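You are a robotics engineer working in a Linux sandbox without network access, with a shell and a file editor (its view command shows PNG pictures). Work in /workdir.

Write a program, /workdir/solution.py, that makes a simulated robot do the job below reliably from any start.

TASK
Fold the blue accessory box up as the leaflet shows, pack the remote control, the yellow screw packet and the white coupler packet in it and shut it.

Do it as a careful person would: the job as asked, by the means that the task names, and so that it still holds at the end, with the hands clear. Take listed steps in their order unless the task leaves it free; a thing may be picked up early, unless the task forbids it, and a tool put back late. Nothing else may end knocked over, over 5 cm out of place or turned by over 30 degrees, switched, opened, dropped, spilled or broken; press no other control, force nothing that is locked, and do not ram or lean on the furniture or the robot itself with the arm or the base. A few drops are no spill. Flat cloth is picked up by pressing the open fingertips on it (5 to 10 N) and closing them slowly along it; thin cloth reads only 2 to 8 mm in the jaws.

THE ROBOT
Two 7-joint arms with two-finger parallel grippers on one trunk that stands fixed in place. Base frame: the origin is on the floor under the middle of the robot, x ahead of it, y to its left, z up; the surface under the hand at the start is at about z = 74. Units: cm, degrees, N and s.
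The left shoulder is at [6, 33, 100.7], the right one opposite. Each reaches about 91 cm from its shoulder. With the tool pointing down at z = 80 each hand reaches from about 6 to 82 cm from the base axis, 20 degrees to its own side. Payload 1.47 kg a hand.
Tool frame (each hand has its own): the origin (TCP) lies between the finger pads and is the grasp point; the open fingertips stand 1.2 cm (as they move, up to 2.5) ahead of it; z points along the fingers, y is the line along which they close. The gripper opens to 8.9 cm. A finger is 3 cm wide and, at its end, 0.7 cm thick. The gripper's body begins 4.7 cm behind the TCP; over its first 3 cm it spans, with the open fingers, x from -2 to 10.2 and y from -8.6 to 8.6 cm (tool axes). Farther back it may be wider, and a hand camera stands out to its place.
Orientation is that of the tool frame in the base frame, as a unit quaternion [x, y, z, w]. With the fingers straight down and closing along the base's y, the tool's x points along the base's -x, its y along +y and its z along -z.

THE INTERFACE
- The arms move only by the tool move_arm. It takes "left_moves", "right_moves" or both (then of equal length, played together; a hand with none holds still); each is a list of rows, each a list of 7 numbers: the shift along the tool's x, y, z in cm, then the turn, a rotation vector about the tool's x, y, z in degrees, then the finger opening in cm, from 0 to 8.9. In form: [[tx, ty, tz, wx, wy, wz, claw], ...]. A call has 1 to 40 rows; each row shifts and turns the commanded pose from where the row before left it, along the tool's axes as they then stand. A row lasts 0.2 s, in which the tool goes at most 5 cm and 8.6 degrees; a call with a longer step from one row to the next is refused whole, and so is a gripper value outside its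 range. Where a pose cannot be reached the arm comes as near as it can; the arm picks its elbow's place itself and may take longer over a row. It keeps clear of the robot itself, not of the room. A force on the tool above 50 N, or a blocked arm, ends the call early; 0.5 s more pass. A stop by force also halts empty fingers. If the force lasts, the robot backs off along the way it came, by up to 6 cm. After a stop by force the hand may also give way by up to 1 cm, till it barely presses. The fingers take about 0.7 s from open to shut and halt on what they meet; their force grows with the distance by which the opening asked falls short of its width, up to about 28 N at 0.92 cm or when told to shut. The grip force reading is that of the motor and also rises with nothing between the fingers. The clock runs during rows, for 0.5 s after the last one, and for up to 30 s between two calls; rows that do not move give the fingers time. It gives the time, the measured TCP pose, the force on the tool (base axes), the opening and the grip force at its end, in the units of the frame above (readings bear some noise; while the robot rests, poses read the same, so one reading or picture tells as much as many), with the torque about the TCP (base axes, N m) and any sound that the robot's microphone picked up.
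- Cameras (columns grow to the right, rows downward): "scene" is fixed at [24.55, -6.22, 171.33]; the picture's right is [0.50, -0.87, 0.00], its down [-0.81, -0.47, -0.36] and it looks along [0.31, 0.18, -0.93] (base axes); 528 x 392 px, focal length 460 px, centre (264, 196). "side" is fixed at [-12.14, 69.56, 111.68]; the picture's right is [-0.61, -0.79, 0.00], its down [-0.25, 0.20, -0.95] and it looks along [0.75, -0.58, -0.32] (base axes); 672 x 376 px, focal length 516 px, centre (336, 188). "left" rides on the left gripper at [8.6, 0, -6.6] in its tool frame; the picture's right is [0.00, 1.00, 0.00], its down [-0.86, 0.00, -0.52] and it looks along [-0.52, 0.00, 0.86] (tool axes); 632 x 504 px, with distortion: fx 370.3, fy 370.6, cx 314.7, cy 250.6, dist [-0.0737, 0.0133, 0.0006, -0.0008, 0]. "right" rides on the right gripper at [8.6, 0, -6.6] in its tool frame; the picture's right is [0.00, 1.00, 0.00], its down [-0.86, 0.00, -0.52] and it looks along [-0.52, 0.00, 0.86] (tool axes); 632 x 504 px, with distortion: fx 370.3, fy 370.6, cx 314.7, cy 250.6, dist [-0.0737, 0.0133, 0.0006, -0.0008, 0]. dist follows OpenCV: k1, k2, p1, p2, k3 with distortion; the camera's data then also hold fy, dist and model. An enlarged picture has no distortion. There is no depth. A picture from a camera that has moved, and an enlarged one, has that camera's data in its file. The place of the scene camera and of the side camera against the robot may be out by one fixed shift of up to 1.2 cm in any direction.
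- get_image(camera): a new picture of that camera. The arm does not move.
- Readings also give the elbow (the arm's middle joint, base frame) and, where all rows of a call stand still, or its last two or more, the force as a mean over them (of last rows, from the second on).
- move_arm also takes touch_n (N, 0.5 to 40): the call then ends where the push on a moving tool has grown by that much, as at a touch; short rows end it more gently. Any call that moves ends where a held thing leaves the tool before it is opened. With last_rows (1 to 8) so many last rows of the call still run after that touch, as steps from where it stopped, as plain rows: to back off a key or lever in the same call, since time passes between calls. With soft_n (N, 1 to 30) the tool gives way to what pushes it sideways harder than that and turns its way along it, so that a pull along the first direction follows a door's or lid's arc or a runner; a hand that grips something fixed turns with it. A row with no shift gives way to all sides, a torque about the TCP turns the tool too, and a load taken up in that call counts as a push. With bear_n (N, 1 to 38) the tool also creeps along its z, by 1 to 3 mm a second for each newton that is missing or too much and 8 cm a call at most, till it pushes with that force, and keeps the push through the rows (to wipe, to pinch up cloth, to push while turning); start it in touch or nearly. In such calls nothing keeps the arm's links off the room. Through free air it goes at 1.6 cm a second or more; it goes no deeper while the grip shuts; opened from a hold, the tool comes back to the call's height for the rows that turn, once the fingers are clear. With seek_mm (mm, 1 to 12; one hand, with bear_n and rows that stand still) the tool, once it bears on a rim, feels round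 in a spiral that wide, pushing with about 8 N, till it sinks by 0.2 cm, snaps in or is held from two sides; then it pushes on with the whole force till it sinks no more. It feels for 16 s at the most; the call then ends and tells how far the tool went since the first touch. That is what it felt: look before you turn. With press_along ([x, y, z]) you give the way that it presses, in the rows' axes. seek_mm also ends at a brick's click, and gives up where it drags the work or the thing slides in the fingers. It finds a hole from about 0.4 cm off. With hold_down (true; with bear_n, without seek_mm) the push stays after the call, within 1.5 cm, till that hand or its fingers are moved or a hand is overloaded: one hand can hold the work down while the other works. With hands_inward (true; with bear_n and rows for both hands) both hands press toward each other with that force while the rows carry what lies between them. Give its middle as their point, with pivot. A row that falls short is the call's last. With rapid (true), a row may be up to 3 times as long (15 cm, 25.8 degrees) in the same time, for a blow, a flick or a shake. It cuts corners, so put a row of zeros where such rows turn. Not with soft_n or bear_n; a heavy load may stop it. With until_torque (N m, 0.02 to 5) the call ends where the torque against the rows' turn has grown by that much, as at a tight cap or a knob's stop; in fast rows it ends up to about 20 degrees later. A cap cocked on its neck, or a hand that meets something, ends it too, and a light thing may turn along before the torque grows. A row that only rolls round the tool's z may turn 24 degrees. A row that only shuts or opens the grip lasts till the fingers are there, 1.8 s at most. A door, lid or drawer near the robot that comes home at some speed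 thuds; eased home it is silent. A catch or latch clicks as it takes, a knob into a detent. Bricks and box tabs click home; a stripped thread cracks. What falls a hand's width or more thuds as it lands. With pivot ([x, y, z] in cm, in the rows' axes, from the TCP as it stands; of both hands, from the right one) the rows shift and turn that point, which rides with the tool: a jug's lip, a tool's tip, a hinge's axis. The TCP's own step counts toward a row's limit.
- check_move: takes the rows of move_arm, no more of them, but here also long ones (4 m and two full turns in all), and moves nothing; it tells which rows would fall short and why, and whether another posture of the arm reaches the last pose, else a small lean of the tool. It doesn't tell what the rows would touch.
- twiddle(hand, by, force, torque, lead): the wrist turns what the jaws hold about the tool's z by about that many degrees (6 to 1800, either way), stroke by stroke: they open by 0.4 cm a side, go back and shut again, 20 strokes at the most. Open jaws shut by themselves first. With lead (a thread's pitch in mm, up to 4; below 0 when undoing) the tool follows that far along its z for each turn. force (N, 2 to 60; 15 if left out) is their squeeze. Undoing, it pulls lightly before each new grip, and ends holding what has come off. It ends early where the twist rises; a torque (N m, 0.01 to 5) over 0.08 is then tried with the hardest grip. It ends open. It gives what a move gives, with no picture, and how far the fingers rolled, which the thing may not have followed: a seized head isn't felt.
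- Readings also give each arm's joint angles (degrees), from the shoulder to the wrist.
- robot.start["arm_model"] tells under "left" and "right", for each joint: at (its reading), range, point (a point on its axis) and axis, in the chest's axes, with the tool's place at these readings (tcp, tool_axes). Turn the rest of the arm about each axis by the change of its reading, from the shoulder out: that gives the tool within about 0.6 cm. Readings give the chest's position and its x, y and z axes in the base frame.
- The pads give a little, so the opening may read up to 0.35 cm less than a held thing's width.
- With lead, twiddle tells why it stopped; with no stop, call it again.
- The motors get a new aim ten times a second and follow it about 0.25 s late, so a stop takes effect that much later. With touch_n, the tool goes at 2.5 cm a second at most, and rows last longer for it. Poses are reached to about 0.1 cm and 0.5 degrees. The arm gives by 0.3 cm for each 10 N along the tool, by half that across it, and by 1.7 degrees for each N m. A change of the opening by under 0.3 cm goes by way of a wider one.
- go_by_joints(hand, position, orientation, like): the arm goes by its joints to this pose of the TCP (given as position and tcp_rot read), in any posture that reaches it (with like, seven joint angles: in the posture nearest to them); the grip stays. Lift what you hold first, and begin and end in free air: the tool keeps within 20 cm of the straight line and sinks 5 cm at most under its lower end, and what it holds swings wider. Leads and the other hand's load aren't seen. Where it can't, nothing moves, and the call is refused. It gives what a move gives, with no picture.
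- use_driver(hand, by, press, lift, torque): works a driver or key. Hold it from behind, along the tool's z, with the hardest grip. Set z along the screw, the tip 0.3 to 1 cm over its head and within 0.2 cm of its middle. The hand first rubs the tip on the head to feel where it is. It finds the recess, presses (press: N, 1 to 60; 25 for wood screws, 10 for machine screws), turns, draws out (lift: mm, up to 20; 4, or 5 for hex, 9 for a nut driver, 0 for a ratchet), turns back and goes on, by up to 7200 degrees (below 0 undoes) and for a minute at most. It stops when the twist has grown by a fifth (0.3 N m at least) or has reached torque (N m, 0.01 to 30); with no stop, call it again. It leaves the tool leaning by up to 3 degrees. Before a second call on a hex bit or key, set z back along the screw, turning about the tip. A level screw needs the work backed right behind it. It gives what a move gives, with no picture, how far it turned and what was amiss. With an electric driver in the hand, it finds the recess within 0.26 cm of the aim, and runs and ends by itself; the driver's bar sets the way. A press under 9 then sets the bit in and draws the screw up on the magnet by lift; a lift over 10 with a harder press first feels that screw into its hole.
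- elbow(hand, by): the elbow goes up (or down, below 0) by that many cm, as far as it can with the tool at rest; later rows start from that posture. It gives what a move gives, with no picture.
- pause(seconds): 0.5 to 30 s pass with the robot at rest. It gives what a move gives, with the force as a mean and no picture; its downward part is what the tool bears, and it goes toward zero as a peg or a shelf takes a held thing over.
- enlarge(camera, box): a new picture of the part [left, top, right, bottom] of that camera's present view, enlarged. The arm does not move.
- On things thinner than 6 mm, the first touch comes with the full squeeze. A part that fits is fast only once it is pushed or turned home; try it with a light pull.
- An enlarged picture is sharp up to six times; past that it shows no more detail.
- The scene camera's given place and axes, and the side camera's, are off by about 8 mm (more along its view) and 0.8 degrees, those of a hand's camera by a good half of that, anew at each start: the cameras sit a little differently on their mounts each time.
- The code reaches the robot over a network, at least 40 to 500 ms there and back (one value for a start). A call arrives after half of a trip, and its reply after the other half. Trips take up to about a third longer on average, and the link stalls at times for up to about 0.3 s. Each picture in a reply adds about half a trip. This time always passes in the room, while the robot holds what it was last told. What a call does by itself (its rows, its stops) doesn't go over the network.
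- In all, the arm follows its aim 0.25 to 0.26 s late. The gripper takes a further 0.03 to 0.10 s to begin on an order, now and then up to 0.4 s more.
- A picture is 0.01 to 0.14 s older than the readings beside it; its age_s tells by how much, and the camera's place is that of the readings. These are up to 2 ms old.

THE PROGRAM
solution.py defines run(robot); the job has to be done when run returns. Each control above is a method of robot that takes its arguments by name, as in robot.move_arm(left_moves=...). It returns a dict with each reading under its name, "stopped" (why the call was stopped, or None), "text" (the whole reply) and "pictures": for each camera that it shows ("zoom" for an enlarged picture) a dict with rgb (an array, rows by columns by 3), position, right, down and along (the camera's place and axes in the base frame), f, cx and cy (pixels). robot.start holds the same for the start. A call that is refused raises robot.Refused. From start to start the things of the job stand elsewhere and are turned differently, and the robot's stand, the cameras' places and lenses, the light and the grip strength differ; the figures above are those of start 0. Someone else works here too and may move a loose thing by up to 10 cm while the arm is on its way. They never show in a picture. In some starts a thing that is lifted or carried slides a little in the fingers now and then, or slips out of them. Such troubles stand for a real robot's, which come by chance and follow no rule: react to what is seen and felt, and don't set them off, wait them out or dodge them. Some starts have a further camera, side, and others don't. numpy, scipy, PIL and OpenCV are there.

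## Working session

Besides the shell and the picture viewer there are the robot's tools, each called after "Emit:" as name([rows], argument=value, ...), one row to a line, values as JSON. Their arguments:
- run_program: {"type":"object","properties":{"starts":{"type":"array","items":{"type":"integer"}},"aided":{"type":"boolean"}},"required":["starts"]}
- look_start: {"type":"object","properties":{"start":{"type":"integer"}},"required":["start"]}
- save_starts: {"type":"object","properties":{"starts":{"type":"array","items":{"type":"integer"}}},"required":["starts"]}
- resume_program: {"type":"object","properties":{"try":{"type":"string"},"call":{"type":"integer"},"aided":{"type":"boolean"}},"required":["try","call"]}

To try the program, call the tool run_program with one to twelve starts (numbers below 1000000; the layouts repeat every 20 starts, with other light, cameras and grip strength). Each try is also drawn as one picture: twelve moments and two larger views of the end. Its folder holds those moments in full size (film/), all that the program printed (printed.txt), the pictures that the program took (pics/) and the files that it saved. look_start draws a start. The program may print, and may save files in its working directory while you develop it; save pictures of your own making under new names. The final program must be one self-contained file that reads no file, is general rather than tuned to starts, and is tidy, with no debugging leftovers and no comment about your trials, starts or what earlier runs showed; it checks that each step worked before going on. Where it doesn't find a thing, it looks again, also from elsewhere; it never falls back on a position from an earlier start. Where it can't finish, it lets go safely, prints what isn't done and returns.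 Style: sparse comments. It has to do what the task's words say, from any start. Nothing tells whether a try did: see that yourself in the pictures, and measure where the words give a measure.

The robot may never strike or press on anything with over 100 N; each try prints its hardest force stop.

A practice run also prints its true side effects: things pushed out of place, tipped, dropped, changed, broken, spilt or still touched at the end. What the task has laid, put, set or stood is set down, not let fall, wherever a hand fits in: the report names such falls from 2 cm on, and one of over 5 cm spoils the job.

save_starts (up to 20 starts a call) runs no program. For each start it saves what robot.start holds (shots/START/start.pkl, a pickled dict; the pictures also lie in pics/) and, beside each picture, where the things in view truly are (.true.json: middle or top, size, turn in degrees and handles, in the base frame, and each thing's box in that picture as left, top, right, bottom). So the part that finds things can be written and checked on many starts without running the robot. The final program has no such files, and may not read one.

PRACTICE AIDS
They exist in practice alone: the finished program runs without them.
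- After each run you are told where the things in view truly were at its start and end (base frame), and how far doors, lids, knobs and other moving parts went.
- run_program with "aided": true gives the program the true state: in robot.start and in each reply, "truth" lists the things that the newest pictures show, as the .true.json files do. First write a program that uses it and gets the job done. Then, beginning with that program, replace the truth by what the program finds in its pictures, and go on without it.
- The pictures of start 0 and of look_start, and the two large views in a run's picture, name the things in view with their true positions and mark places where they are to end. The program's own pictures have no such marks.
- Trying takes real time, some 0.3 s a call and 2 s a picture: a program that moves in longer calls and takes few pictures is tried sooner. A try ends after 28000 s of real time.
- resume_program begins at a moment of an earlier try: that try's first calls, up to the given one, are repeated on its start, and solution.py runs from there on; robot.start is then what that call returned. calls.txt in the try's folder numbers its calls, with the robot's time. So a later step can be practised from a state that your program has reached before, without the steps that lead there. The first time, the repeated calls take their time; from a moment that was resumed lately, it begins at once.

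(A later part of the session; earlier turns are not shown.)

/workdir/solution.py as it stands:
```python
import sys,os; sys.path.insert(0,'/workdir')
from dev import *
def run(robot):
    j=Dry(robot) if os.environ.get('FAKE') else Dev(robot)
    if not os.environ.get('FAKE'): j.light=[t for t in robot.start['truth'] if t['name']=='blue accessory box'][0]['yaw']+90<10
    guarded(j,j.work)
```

Emit:
run_program(starts=[0,9,5,18], aided=true)

```text
start 0: the program ran to its end; ended at 646 s after 277 calls; force stops 1, the hardest at 52 N; side effects: none; picture: runs/047_start0/film.png
truly, at the start (base frame, cm): blue accessory box middle [38.7, 15.6, 74.1], turned -89.0 degrees; remote control middle [59.8, -2.4, 75.8], turned -82.0 degrees; blue accessory box inside top [39.1, 15.6, 74.3], turned -89.0 degrees; yellow screw packet middle [60.9, -9.7, 75.8], turned -82.0 degrees; white coupler packet middle [62.0, -17.1, 75.8], turned -82.0 degrees; blue accessory box left outer wall middle [38.4, 29.1, 74.1], turned to 0.0 degrees (shut 90.0, open 0.0); blue accessory box back wall middle [48.5, 15.8, 74.1], turned to -0.0 degrees (shut 90.0, open 0.0); blue accessory box left back ear middle [48.1, 28.1, 74.1], turned to 0.0 degrees (shut 90.0, open 0.0); blue accessory box left wall top middle [38.3, 33.1, 74.1], turned to 0.0 degrees (shut 90.0, open 0.0); blue accessory box front wall middle [28.9, 15.4, 74.1], turned to 0.0 degrees (shut 90.0, open 0.0); blue accessory box left front ear middle [28.7, 27.7, 74.1], turned to -0.0 degrees (shut 90.0, open 0.0); blue accessory box left inner wall middle [38.2, 37.0, 74.1], turned to 0.0 degrees (shut 90.0, open 0.0); blue accessory box lid middle [58.1, 16.0, 74.1], turned to -0.0 degrees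 (shut 90.0, open 0.0); blue accessory box right inner wall middle [39.1, -5.8, 74.1], turned to 0.0 degrees (shut 90.0, open 0.0); blue accessory box left lid wing middle [57.9, 27.5, 74.1], turned to 0.0 degrees (shut 90.0, open 0.0); red t-shirt middle [37.0, -37.0, 77.3]
truly, at the end (base frame, cm): blue accessory box middle [41.5, 14.6, 74.1], turned -92.0 degrees; remote control middle [41.8, 14.8, 75.1], turned -92.0 degrees; blue accessory box inside top [41.9, 14.5, 74.3], turned -92.0 degrees; yellow screw packet middle [42.2, 20.3, 75.1], turned -96.0 degrees; white coupler packet middle [41.8, 8.8, 75.1], turned -88.0 degrees; red t-shirt middle [37.0, -37.0, 77.3]; grey washing basket middle [38.0, -37.6, 76.0], turned -90.0 degrees; blue accessory box left wall top middle [41.9, 24.1, 81.5], turned to 81.1 degrees (shut 90.0, open 0.0); blue accessory box left lid wing middle [41.7, 23.3, 79.2], turned to 89.1 degrees (shut 90.0, open 0.0); blue accessory box left front ear middle [38.2, 24.2, 77.9], turned to 89.5 degrees (shut 90.0, open 0.0); blue accessory box left outer wall middle [41.9, 24.4, 77.8], turned to 89.7 degrees (shut 90.0, open 0.0); blue accessory box left inner wall middle [41.9, 23.7, 78.0], turned to 98.3 degrees (shut 90.0, open 0.0); blue accessory box left back ear middle [45.2, 23.9, 77.6], turned to 89.6 degrees (shut 90.0, open 0.0); blue accessory box lid middle [41.6, 14.6, 82.0], turned to 84.3 degrees (shut 90.0, open 0.0); teal t-shirt middle [62.4, 60.1, 77.2]; blue accessory box tuck flap middle [35.6, 14.8, 79.2], turned to 93.9 degrees (shut 90.0, open 0.0)
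truly, parts that move: blue accessory box left outer wall turns from 90 (shut) to 0 (open) degrees: 0 at the start, -1 to 90.3 on the way, 89.7 at the end; blue accessory box back wall turns from 90 (shut) to 0 (open) degrees: -0 at the start, -0 to 136.3 on the way, 90.8 at the end; blue accessory box left back ear turns from 90 (shut) to 0 (open) degrees: 0 at the start, -0.1 to 172 on the way, 89.6 at the end; blue accessory box left wall top turns from 90 (shut) to 0 (open) degrees: 0 at the start, 0 to 83.2 on the way, 81.1 at the end; blue accessory box front wall turns from 90 (shut) to 0 (open) degrees: 0 at the start, -24.5 to 135.6 on the way, 85.3 at the end; blue accessory box left front ear turns from 90 (shut) to 0 (open) degrees: -0 at the start, -1.6 to 146 on the way, 89.5 at the end; blue accessory box left inner wall turns from 90 (shut) to 0 (open) degrees: 0 at the start, 0 to 118.6 on the way, 98.3 at the end; blue accessory box lid turns from 90 (shut) to 0 (open) degrees: -0 at the start, -2.6 to 84.5 on the way, 84.3 at the end
   >> 270 stopped in row 3 (right hand): the held thing left the tool
[277] look: [41.5 14.8 -2. ] sh[0.5 0.4] e[-0.02  0.16 -0.01] l=46.9/84! lwt=88.1/81
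t 645.7 real 1543

start 9: the program ran to its end; ended at 354 s after 139 calls; force stops 9, the hardest at 62 N; side effects: accessory box right front ear is still touched; accessory box right back ear is still touched; accessory box left side is still touched; accessory box left inner is still touched; picture: runs/047_start9/film.png
truly, at the start (base frame, cm): blue accessory box middle [53.2, 9.9, 74.1], turned -93.0 degrees; remote control middle [65.0, -19.2, 75.8], turned -8.0 degrees; blue accessory box inside top [53.6, 9.9, 74.3], turned -93.0 degrees; yellow screw packet middle [72.3, -20.3, 75.8], turned -8.0 degrees; white coupler packet middle [79.7, -21.3, 75.8], turned -8.0 degrees; blue accessory box left back ear middle [63.5, 21.6, 74.1], turned to 0.0 degrees (shut 90.0, open 0.0); blue accessory box left outer wall middle [54.0, 23.4, 74.1], turned to 0.0 degrees (shut 90.0, open 0.0); blue accessory box back wall middle [63.0, 9.4, 74.1], turned to -0.0 degrees (shut 90.0, open 0.0); blue accessory box left wall top middle [54.2, 27.4, 74.1], turned to 0.0 degrees (shut 90.0, open 0.0); blue accessory box left lid wing middle [73.3, 20.3, 74.1], turned to 0.0 degrees (shut 90.0, open 0.0); blue accessory box left inner wall middle [54.4, 31.3, 74.1], turned to 0.0 degrees (shut 90.0, open 0.0); blue accessory box lid middle [72.6, 8.9, 74.1], turned to -0.0 degrees (shut 90.0, open 0.0); blue accessory box left front ear middle [44.2, 22.7, 74.1], turned to -0.0 degrees (shut 90.0, open 0.0); blue accessory box right inner wall middle [52.1, -11.5, 74.1], turned to 0.0 degrees (shut 90.0, open 0.0); blue accessory box right wall top middle [52.3, -7.5, 74.1], turned to 0.0 degrees (shut 90.0, open 0.0); blue accessory box front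 wall middle [43.5, 10.4, 74.1], turned to 0.0 degrees (shut 90.0, open 0.0)
truly, at the end (base frame, cm): blue accessory box middle [47.2, 13.6, 74.1], turned -91.0 degrees; remote control middle [65.0, -19.2, 75.8], turned -8.0 degrees; blue accessory box inside top [47.6, 13.6, 74.3], turned -91.0 degrees; yellow screw packet middle [72.3, -20.3, 75.8], turned -8.0 degrees; white coupler packet middle [79.7, -21.3, 75.8], turned -8.0 degrees; blue accessory box left front ear middle [44.0, 23.2, 77.6], turned to 89.5 degrees (shut 90.0, open 0.0); blue accessory box left wall top middle [47.3, 23.2, 81.5], turned to 88.2 degrees (shut 90.0, open 0.0); blue accessory box left outer wall middle [47.4, 23.5, 77.8], turned to 88.8 degrees (shut 90.0, open 0.0); blue accessory box right back ear middle [50.5, 4.0, 77.8], turned to 90.3 degrees (shut 90.0, open 0.0); blue accessory box right front ear middle [43.6, 4.2, 77.6], turned to 90.1 degrees (shut 90.0, open 0.0); blue accessory box left inner wall middle [47.3, 19.4, 80.6], turned to 17.4 degrees (shut 90.0, open 0.0); blue accessory box right outer wall middle [46.9, 0.1, 74.2], turned to 0.1 degrees (shut 90.0, open 0.0); blue accessory box left back ear middle [50.9, 23.0, 77.8], turned to 90.8 degrees (shut 90.0, open 0.0); blue accessory box right wall top middle [46.8, -3.9, 74.2], turned to 1.0 degrees (shut 90.0, open 0.0); blue accessory box front wall middle [41.0, 13.7, 77.8], turned to 90.6 degrees (shut 90.0, open 0.0); blue accessory box back wall middle [53.5, 13.5, 77.8], turned to 87.2 degrees (shut 90.0, open 0.0)
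truly, parts that move: blue accessory box left back ear turns from 90 (shut) to 0 (open) degrees: 0 at the start, -0.1 to 172 on the way, 90.8 at the end; blue accessory box left outer wall turns from 90 (shut) to 0 (open) degrees: 0 at the start, -1.3 to 90.4 on the way, 88.8 at the end; blue accessory box back wall turns from 90 (shut) to 0 (open) degrees: -0 at the start, -0 to 136.4 on the way, 87.2 at the end; blue accessory box left wall top turns from 90 (shut) to 0 (open) degrees: 0 at the start, 0 to 98.2 on the way, 88.2 at the end; blue accessory box left lid wing turns from 90 (shut) to 0 (open) degrees: 0 at the start, -1.5 to 0.3 on the way, -1.4 at the end; blue accessory box left inner wall turns from 90 (shut) to 0 (open) degrees: 0 at the start, 0 to 33.5 on the way, 17.4 at the end; blue accessory box lid turns from 90 (shut) to 0 (open) degrees: -0 at the start, -1.5 to 0.7 on the way, -1.4 at the end; blue accessory box left front ear turns from 90 (shut) to 0 (open) degrees: -0 at the start, -1 to 172 on the way, 89.5 at the end
[139] relaxed: l[0.3 8.6 3.7] F[-2.  0.  5.] g3.45 5N  box[ 1.7 -0.7 -2.7]
GIVEUP the left wall did not lock
t 354.2 real 1012

start 5: the program ran to its end; ended at 364 s after 136 calls; force stops 2, the hardest at 60 N; side effects: accessory box right front ear is still touched; accessory box lid is still touched; accessory box left dust is still touched; accessory box right back ear is still touched; accessory box left side is still touched; accessory box left inner is still touched; picture: runs/047_start5/film.png
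truly, at the start (base frame, cm): blue accessory box middle [34.3, 21.5, 74.1], turned -68.0 degrees; remote control middle [58.0, 2.5, 75.8], turned -85.0 degrees; blue accessory box inside top [34.7, 21.7, 74.3], turned -68.0 degrees; yellow screw packet middle [58.7, -4.8, 75.8], turned -85.0 degrees; white coupler packet middle [59.3, -12.3, 75.8], turned -85.0 degrees; blue accessory box right inner wall middle [42.3, 1.7, 74.1], turned to 0.0 degrees (shut 90.0, open 0.0); goods board middle [57.7, -4.9, 74.5], turned -85.0 degrees; blue accessory box right wall top middle [40.8, 5.3, 74.1], turned to 0.0 degrees (shut 90.0, open 0.0); blue accessory box back wall middle [43.4, 25.2, 74.1], turned to -0.0 degrees (shut 90.0, open 0.0); blue accessory box right outer wall middle [39.4, 9.0, 74.1], turned to 0.0 degrees (shut 90.0, open 0.0); blue accessory box right back ear middle [47.9, 13.8, 74.1], turned to 0.0 degrees (shut 90.0, open 0.0); blue accessory box left back ear middle [38.7, 36.5, 74.1], turned to 0.0 degrees (shut 90.0, open 0.0); blue accessory box lid middle [52.4, 28.8, 74.1], turned to -0.0 degrees (shut 90.0, open 0.0); blue accessory box right front ear middle [29.9, 6.5, 74.1], turned to -0.0 degrees (shut 90.0, open 0.0); blue accessory box left outer wall middle [29.3, 34.0, 74.1], turned to 0.0 degrees (shut 90.0, open 0.0); blue accessory box front wall middle [25.2, 17.9, 74.1], turned to 0.0 degrees (shut 90.0, open 0.0)
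truly, at the end (base frame, cm): blue accessory box middle [40.5, 13.6, 74.1], turned -76.0 degrees; remote control middle [58.7, 2.7, 75.8], turned -82.0 degrees; blue accessory box inside top [40.8, 13.7, 74.3], turned -76.0 degrees; yellow screw packet middle [59.7, -4.6, 75.8], turned -82.0 degrees; white coupler packet middle [60.5, -12.1, 75.8], turned -83.0 degrees; blue accessory box left outer wall middle [38.1, 23.2, 77.8], turned to 89.2 degrees (shut 90.0, open 0.0); blue accessory box left inner wall middle [38.8, 20.1, 80.1], turned to 102.6 degrees (shut 90.0, open 0.0); blue accessory box left front ear middle [33.2, 21.6, 78.5], turned to 89.2 degrees (shut 90.0, open 0.0); blue accessory box right back ear middle [46.0, 6.0, 77.7], turned to 106.4 degrees (shut 90.0, open 0.0); blue accessory box left wall top middle [38.1, 23.1, 81.8], turned to 21.1 degrees (shut 90.0, open 0.0); blue accessory box right front ear middle [37.5, 4.0, 78.4], turned to 107.7 degrees (shut 90.0, open 0.0); blue accessory box left back ear middle [41.4, 23.7, 77.7], turned to 89.5 degrees (shut 90.0, open 0.0); blue accessory box right outer wall middle [43.7, 0.5, 74.2], turned to 0.3 degrees (shut 90.0, open 0.0); blue accessory box front wall middle [33.0, 11.8, 77.5], turned to 65.8 degrees (shut 90.0, open 0.0); blue accessory box back wall middle [46.4, 15.1, 77.8], turned to 89.5 degrees (shut 90.0, open 0.0); blue accessory box right wall top middle [44.7, -3.3, 74.2], turned to 0.2 degrees (shut 90.0, open 0.0)
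truly, parts that move: blue accessory box right inner wall turns from 90 (shut) to 0 (open) degrees: 0 at the start, -4.1 to 0.4 on the way, 0.4 at the end; blue accessory box right wall top turns from 90 (shut) to 0 (open) degrees: 0 at the start, -5.2 to 0.5 on the way, 0.2 at the end; blue accessory box back wall turns from 90 (shut) to 0 (open) degrees: -0 at the start, -0 to 136.1 on the way, 89.5 at the end; blue accessory box right outer wall turns from 90 (shut) to 0 (open) degrees: 0 at the start, -10.8 to 14.1 on the way, 0.3 at the end; blue accessory box right back ear turns from 90 (shut) to 0 (open) degrees: 0 at the start, 0 to 151 on the way, 106.4 at the end; blue accessory box left back ear turns from 90 (shut) to 0 (open) degrees: 0 at the start, -0.3 to 155.1 on the way, 89.5 at the end; blue accessory box lid turns from 90 (shut) to 0 (open) degrees: -0 at the start, -0.7 to 1.8 on the way, -0 at the end; blue accessory box right front ear turns from 90 (shut) to 0 (open) degrees: -0 at the start, -1.8 to 172 on the way, 107.7 at the end
[136] relaxed: l[-1.7  9.   2.1] F[1. 0. 3.] g6.01 14N  box[-0.2  1.1  0.2]
GIVEUP the left wall did not lock
t 364.1 real 1040

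start 18: the program ran to its end; ended at 345 s after 127 calls; force stops 0; side effects: accessory box front is still touched; picture: runs/047_start18/film.png
truly, at the start (base frame, cm): blue accessory box middle [36.8, 17.4, 74.1], turned -76.0 degrees; remote control middle [59.8, 2.0, 75.8], turned -93.0 degrees; blue accessory box inside top [37.2, 17.5, 74.3], turned -76.0 degrees; yellow screw packet middle [59.4, -5.4, 75.8], turned -93.0 degrees; white coupler packet middle [59.1, -12.9, 75.8], turned -93.0 degrees; blue accessory box left lid wing middle [53.1, 33.1, 74.1], turned to 0.0 degrees (shut 90.0, open 0.0); blue accessory box lid middle [55.7, 22.0, 74.1], turned to -0.0 degrees (shut 90.0, open 0.0); blue accessory box tuck flap middle [64.8, 24.1, 74.1], turned to -0.0 degrees (shut 90.0, open 0.0); blue accessory box left back ear middle [43.3, 31.6, 74.1], turned to 0.0 degrees (shut 90.0, open 0.0); blue accessory box back wall middle [46.4, 19.7, 74.1], turned to -0.0 degrees (shut 90.0, open 0.0); blue accessory box right inner wall middle [41.9, -3.4, 74.1], turned to 0.0 degrees (shut 90.0, open 0.0); blue accessory box right wall top middle [41.0, 0.4, 74.1], turned to 0.0 degrees (shut 90.0, open 0.0); blue accessory box right lid wing middle [58.5, 10.8, 74.1], turned to 0.0 degrees (shut 90.0, open 0.0); goods board middle [58.4, -5.4, 74.5], turned -93.0 degrees; blue accessory box left outer wall middle [33.7, 30.5, 74.1], turned to 0.0 degrees (shut 90.0, open 0.0); blue accessory box right outer wall middle [40.0, 4.2, 74.1], turned to 0.0 degrees (shut 90.0, open 0.0)
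truly, at the end (base frame, cm): blue accessory box middle [43.0, 14.0, 74.2], turned -90.0 degrees; remote control middle [60.5, 2.1, 75.8], turned -92.0 degrees; blue accessory box inside top [43.4, 14.0, 74.3], turned -90.0 degrees; yellow screw packet middle [60.2, -5.3, 75.8], turned -93.0 degrees; white coupler packet middle [59.8, -12.7, 75.8], turned -93.0 degrees; blue accessory box front wall middle [36.8, 14.0, 77.8], turned to 89.7 degrees (shut 90.0, open 0.0); blue accessory box left front ear middle [36.7, 26.3, 77.7], turned to -1.0 degrees (shut 90.0, open 0.0); blue accessory box right front ear middle [39.6, 4.7, 77.7], turned to 93.8 degrees (shut 90.0, open 0.0); blue accessory box left outer wall middle [42.9, 27.5, 74.2], turned to 0.1 degrees (shut 90.0, open 0.0); blue accessory box back wall middle [51.5, 14.0, 76.9], turned to 49.2 degrees (shut 90.0, open 0.0); blue accessory box left wall top middle [42.9, 31.5, 74.2], turned to -0.0 degrees (shut 90.0, open 0.0); blue accessory box right lid wing middle [56.7, 3.1, 85.2], turned to 34.5 degrees (shut 90.0, open 0.0); blue accessory box right outer wall middle [43.1, 0.5, 74.2], turned to 0.1 degrees (shut 90.0, open 0.0); blue accessory box left back ear middle [51.4, 26.3, 76.8], turned to 0.4 degrees (shut 90.0, open 0.0); blue accessory box right back ear middle [51.6, 1.8, 76.8], turned to -1.4 degrees (shut 90.0, open 0.0); blue accessory box right wall top middle [43.1, -3.5, 74.2], turned to -0.1 degrees (shut 90.0, open 0.0)
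truly, parts that move: blue accessory box left lid wing turns from 90 (shut) to 0 (open) degrees: 0 at the start, 0 to 0.6 on the way, 0.6 at the end; blue accessory box lid turns from 90 (shut) to 0 (open) degrees: -0 at the start, -1.2 to 1.3 on the way, 1.1 at the end; blue accessory box tuck flap turns from 90 (shut) to 0 (open) degrees: -0 at the start, -0 to 0.3 on the way, 0.3 at the end; blue accessory box left back ear turns from 90 (shut) to 0 (open) degrees: 0 at the start, 0 to 0.5 on the way, 0.4 at the end; blue accessory box back wall turns from 90 (shut) to 0 (open) degrees: -0 at the start, -0 to 108.6 on the way, 49.2 at the end; blue accessory box right inner wall turns from 90 (shut) to 0 (open) degrees: 0 at the start, -3.1 to 0 on the way, -0.2 at the end; blue accessory box right wall top turns from 90 (shut) to 0 (open) degrees: 0 at the start, -3.4 to 0 on the way, -0.1 at the end; blue accessory box right lid wing turns from 90 (shut) to 0 (open) degrees: 0 at the start, 0 to 65.5 on the way, 34.5 at the end
[127] look: [42.9 14.1 -0.3] sh[0.3 0.3 0.  0.2] e[-0.12  0.11 -0.31] bw=69.5/49! lbe=-7.9/0 rfe=94.4/94 rbe=99.0/-1! rlw=26.3/34
GIVEUP the right ears did not stay in
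t 342.7 real 869
```

```bash
cd /workdir; ls; ls runs | tail -20; wc -l p0.py p1.py p2.py p3.py dev.py solution.py
```

```text
__pycache__
dev.py
lib.py
main.py
p0.py
p1.py
p2.py
p3.py
pics
runs
shots
sight.py
solution.py
start0
tools
036_start0
037_start0
038_start0
039_start0
040_start0
041_start0
042_start0
043_start0
044_start0
044_start5
044_start9
045_start5
046_start0
046_start18
046_start5
046_start9
047_start0
047_start18
047_start5
047_start9
   82 p0.py
  286 p1.py
  124 p2.py
  581 p3.py
  103 dev.py
    6 solution.py
 1182 total
```

```bash
cd /workdir; cat p0.py p2.py
```

```text
import re
from contextlib import suppress

import cv2
import numpy as np
from scipy.spatial.transform import Rotation as Rot

X, Y, Z = np.eye(3)
HAND = {1: 'left', -1: 'right'}
TABLE = 74.0
CARD, HALF_U, HALF_V = 0.3, 6.15, 9.83
FRONT_H, BACK_H, LID = 7.25, 7.3, 11.95
FINGER, RIB, STIFF = 0.7, 1.4, 16
HOME = {1: [38, 46, 103], -1: [40, -30, 103]}
LENS = np.array([8.6, 0, -6.6])
GOODS = {'yellow screw packet': (7.0, 4.6, 1.6), 'white coupler packet': (8.4, 4.2, 1.7), 'remote control': (11.0, 4.0, 1.6)}


def sin(a): return np.sin(np.radians(a))
def cos(a): return np.cos(np.radians(a))
def unit(a): return np.asarray(a, float) / np.linalg.norm(a)
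def rot(axis, deg): return Rot.from_rotvec(unit(axis) * deg, degrees=True).as_matrix()


def tip_reach(gap):
    a = np.linspace(0, 0.85, 50)
    gaps = 2 * (0.8997 + 3.5465 * np.cos(a) - 4.2039 * np.sin(a))
    return float(np.interp(-gap, -gaps, 1.2 + 3.5465 * np.sin(a) + 4.2039 * (np.cos(a) - 1)))


def tool_axes(az, lean):
    down = np.array([[cos(az), sin(az), 0], [sin(az), -cos(az), 0], [0, 0, -1]])
    return Rot.from_rotvec([-lean[1], lean[0], 0], degrees=True).as_matrix() @ down


def tool_angles(R, mid):
    up = -R[:, 2]
    lean = up[:2] / max(np.hypot(*up[:2]), 1e-9) * np.degrees(np.arctan2(np.hypot(*up[:2]), up[2]))
    x = Rot.from_rotvec([lean[1], -lean[0], 0], degrees=True).apply(R[:, 0])
    return (np.degrees(np.arctan2(x[1], x[0])) - mid + 180) % 360 + mid - 180, lean


def pose(point, az, lean=(0, 0), gap=0.0, toward=None, by=0.0):
    """Fingertip centre, azimuth of the camera, lean and opening. With toward, the place of the
    fingertips that lies by that much along the closing line goes to the point."""
    p = np.array(point, float)
    if toward is not None:
        y = tool_axes(az, lean)[:, 1]
        p -= y * by * np.sign(y @ toward)
    return np.array([*p, az, *lean, gap], float)


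def moved(q, du=0.0, dv=0.0, dz=0.0, z=None, gap=None):
    q = q + [du, dv, dz, 0, 0, 0, 0]
    q[2] = q[2] if z is None else z
    q[6] = q[6] if gap is None else gap
    return q


def drawn_back(q, by, gap=None):
    return moved(q, *(-by * tool_axes(q[3], q[4:6])[:, 2]), gap=gap)


def turned(q, point, axis, deg):
    R = rot(axis, deg)
    az, lean = tool_angles(R @ tool_axes(q[3], q[4:6]), q[3])
    return pose(point + R @ (q[:3] - point), az, lean, q[6])


def mirror(az, side):
    return az if side > 0 else 360 - az


def peek(target, az, lean, distance, gap=8.9):
    """The hand's pose from which its camera sees the target, clear of the fingers."""
    return pose(target - tool_axes(az, lean) @ (LENS + distance * unit([-0.4, 0, 0.92]) - tip_reach(gap) * Z), az, lean, gap)


class GiveUp(Exception):
    pass


def in_rows(paths, step, turn):
    """Cuts the hands' paths into an equal number of short steps."""
    track = {s: [] for s in paths}
    for i in range(1, max(map(len, paths.values()))):
        legs = {s: (path[min(i - 1, len(path) - 1)], path[min(i, len(path) - 1)]) for s, path in paths.items()}
        n = 1
        for a, b in legs.values():
            way, angle = np.linalg.norm((b - a)[:3]), abs(b[3] - a[3]) + np.linalg.norm((b - a)[4:6])
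            n = max(n, way / step, angle / turn, (way + abs(tip_reach(b[6]) - tip_reach(a[6]))) / 4.4)
        n = int(np.ceil(n - 1e-6))
        for s, (a, b) in legs.items():
            for k in range(1, n + 1):
                q = a + (b - a) * k / n
                # The gripper takes smaller changes by way of a wider opening.
                if abs(b[6] - a[6]) < 0.31 * n:
                    q[6] = a[6] + np.clip(b[6] - a[6], -0.31 * k, 0.31 * k)
                track[s].append(q)
    return track


class Arms:
    """Moves the fingertips through poses given in the box's frame: u to the lid, v to the left, z up from the table."""

    def __init__(self, robot):
        self.robot, self.last, self.clicks = robot, robot.start, 0
        self.origin, self.axes = TABLE * Z, np.eye(3)
        self.p, self.R, self.gap, self.adrift = {}, {}, {}, {}
        for s in HAND:
            self.sync(s)
            gap = self.opening(s)
            self.gap[s] = min(gap, 8.9) if gap > 0.1 else 0.0

    def local(self, point):
        return self.axes.T @ (point - self.origin)

    def sync(self, s):
        self.p[s] = np.array(self.last[HAND[s] + '_position'], float)
        self.R[s] = Rot.from_quat(self.last[HAND[s] + '_tcp_rot']).as_matrix()
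        self.adrift[s] = False

    def opening(self, s):
        return self.last[HAND[s] + '_finger_gap']

    def force(self, s):
        return self.axes.T @ self.last.get(HAND[s] + '_mean force', self.last[HAND[s] + '_ft_force'])

    def at(self, s, measured=False):
        p, R, gap = self.p[s], self.R[s], self.gap[s]
        if measured:
            p, gap = self.last[HAND[s] + '_position'], self.opening(s)
            R = Rot.from_quat(self.last[HAND[s] + '_tcp_rot']).as_matrix()
        az, lean = tool_angles(self.axes.T @ R, 180 + 140 * s)
        return pose(self.local(p + R[:, 2] * tip_reach(gap)), az, lean, gap)

    def row(self, s, q):
        R = self.axes @ tool_axes(q[3], q[4:6])
        p = self.origin + self.axes @ q[:3] - R[:, 2] * tip_reach(q[6])
        row = [*(self.R[s].T @ (p - self.p[s])), *Rot.from_matrix(self.R[s].T @ R).as_rotvec(degrees=True), np.clip(q[6], 0, 8.9)]
        self.p[s], self.R[s], self.gap[s] = p, R, row[6]
        return [round(float(x), 5) for x in row]

    def go(self, paths, step=3.5, turn=8.0, rest=0, holding=False, **options):
        track = in_rows({s: np.vstack([self.at(s), *np.atleast_2d(path)]) for s, path in paths.items()}, step, turn)
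        track = {s: rows + rows[-1:] * rest for s, rows in track.items()}
        for first in range(0, max(map(len, track.values())), 40):
            moves = {HAND[s] + '_moves': [self.row(s, q) for q in rows[first:first + 40]] for s, rows in track.items()}
            self.last = self.robot.move_arm(**moves, **options)
            self.clicks += str(self.last.get('heard')).count('click')
            stop = self.last['stopped'] or ''
            failed = stop or 'out of reach' in self.last['text']
            if failed or 'bear_n' in options:
                for s in track:
                    self.sync(s)
                    self.adrift[s] = True
            # Card that springs off a finger counts as a lost thing, too.
            if 'left the tool' in stop and not holding:
                first += int((re.findall(r'row (\d+)', stop) or [40])[0])
                return self.go({s: rows[first:] or rows[-1:] for s, rows in track.items()}, step, turn, **options)
            if failed:
                return False
        return True

    def free(self, paths, **options):
        """A move that ends in free air, where the commanded pose can be read off again."""
        done = self.go(paths, rest=1, **options)
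        for s in paths:
            if self.adrift[s]:
                self.sync(s)
        return done

    def bear(self, s, force, along, path=None, rows=6, **options):
        along = self.R[s].T @ self.axes @ unit(along)
        return self.go({s: self.at(s) if path is None else path}, rest=rows, bear_n=force,
                       press_along=[float(x) for x in along], **options)

    def home(self, s):
        self.last = self.robot.go_by_joints(
            hand=HAND[s], position=HOME[s], like=[0, -27, 0, 132, 0, 75, 0],
            orientation=[float(x) for x in Rot.from_matrix(tool_axes(0, (0, 0))).as_quat()])
        self.sync(s)

    def park(self, s):
        q = self.at(s)
        q = moved(q, z=max(q[2], 13))
        aside = moved(q, dv=s * max(0, 24 - s * q[1]))
        self.free({s: [q, aside, pose(self.local(HOME[s] - 1.5 * Z), mirror(360, s), gap=q[6])]}, step=4.5)
        self.home(s)

    def lift_off(self, s, z=12):
        goal = moved(self.at(s), z=z)
        self.free({s: goal}) or self.free({s: goal})

    def let_go(self, s, gap=5):
        q = moved(self.at(s), gap=gap)
        self.free({s: [q, moved(q, z=10)]}, step=1.2)

    def hold_down(self, s, u, v, az, gap, lean=(0, 0), force=26, brace=(0, 0)):
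        q = pose([u, v, 0.8 + 1.3 * sin(np.hypot(*lean))], az, lean, gap)
        self.free({s: [moved(q, z=max(10, self.at(s)[2])), moved(q, z=3.5), q]})
        self.bear(s, force, -Z, rows=7, hold_down=True)
        slack = np.clip((self.force(s)[:2] + brace) / STIFF, -1.2, 1.2)
        self.bear(s, force, -Z, moved(self.at(s), *slack), rows=2, step=0.25, hold_down=True)
```

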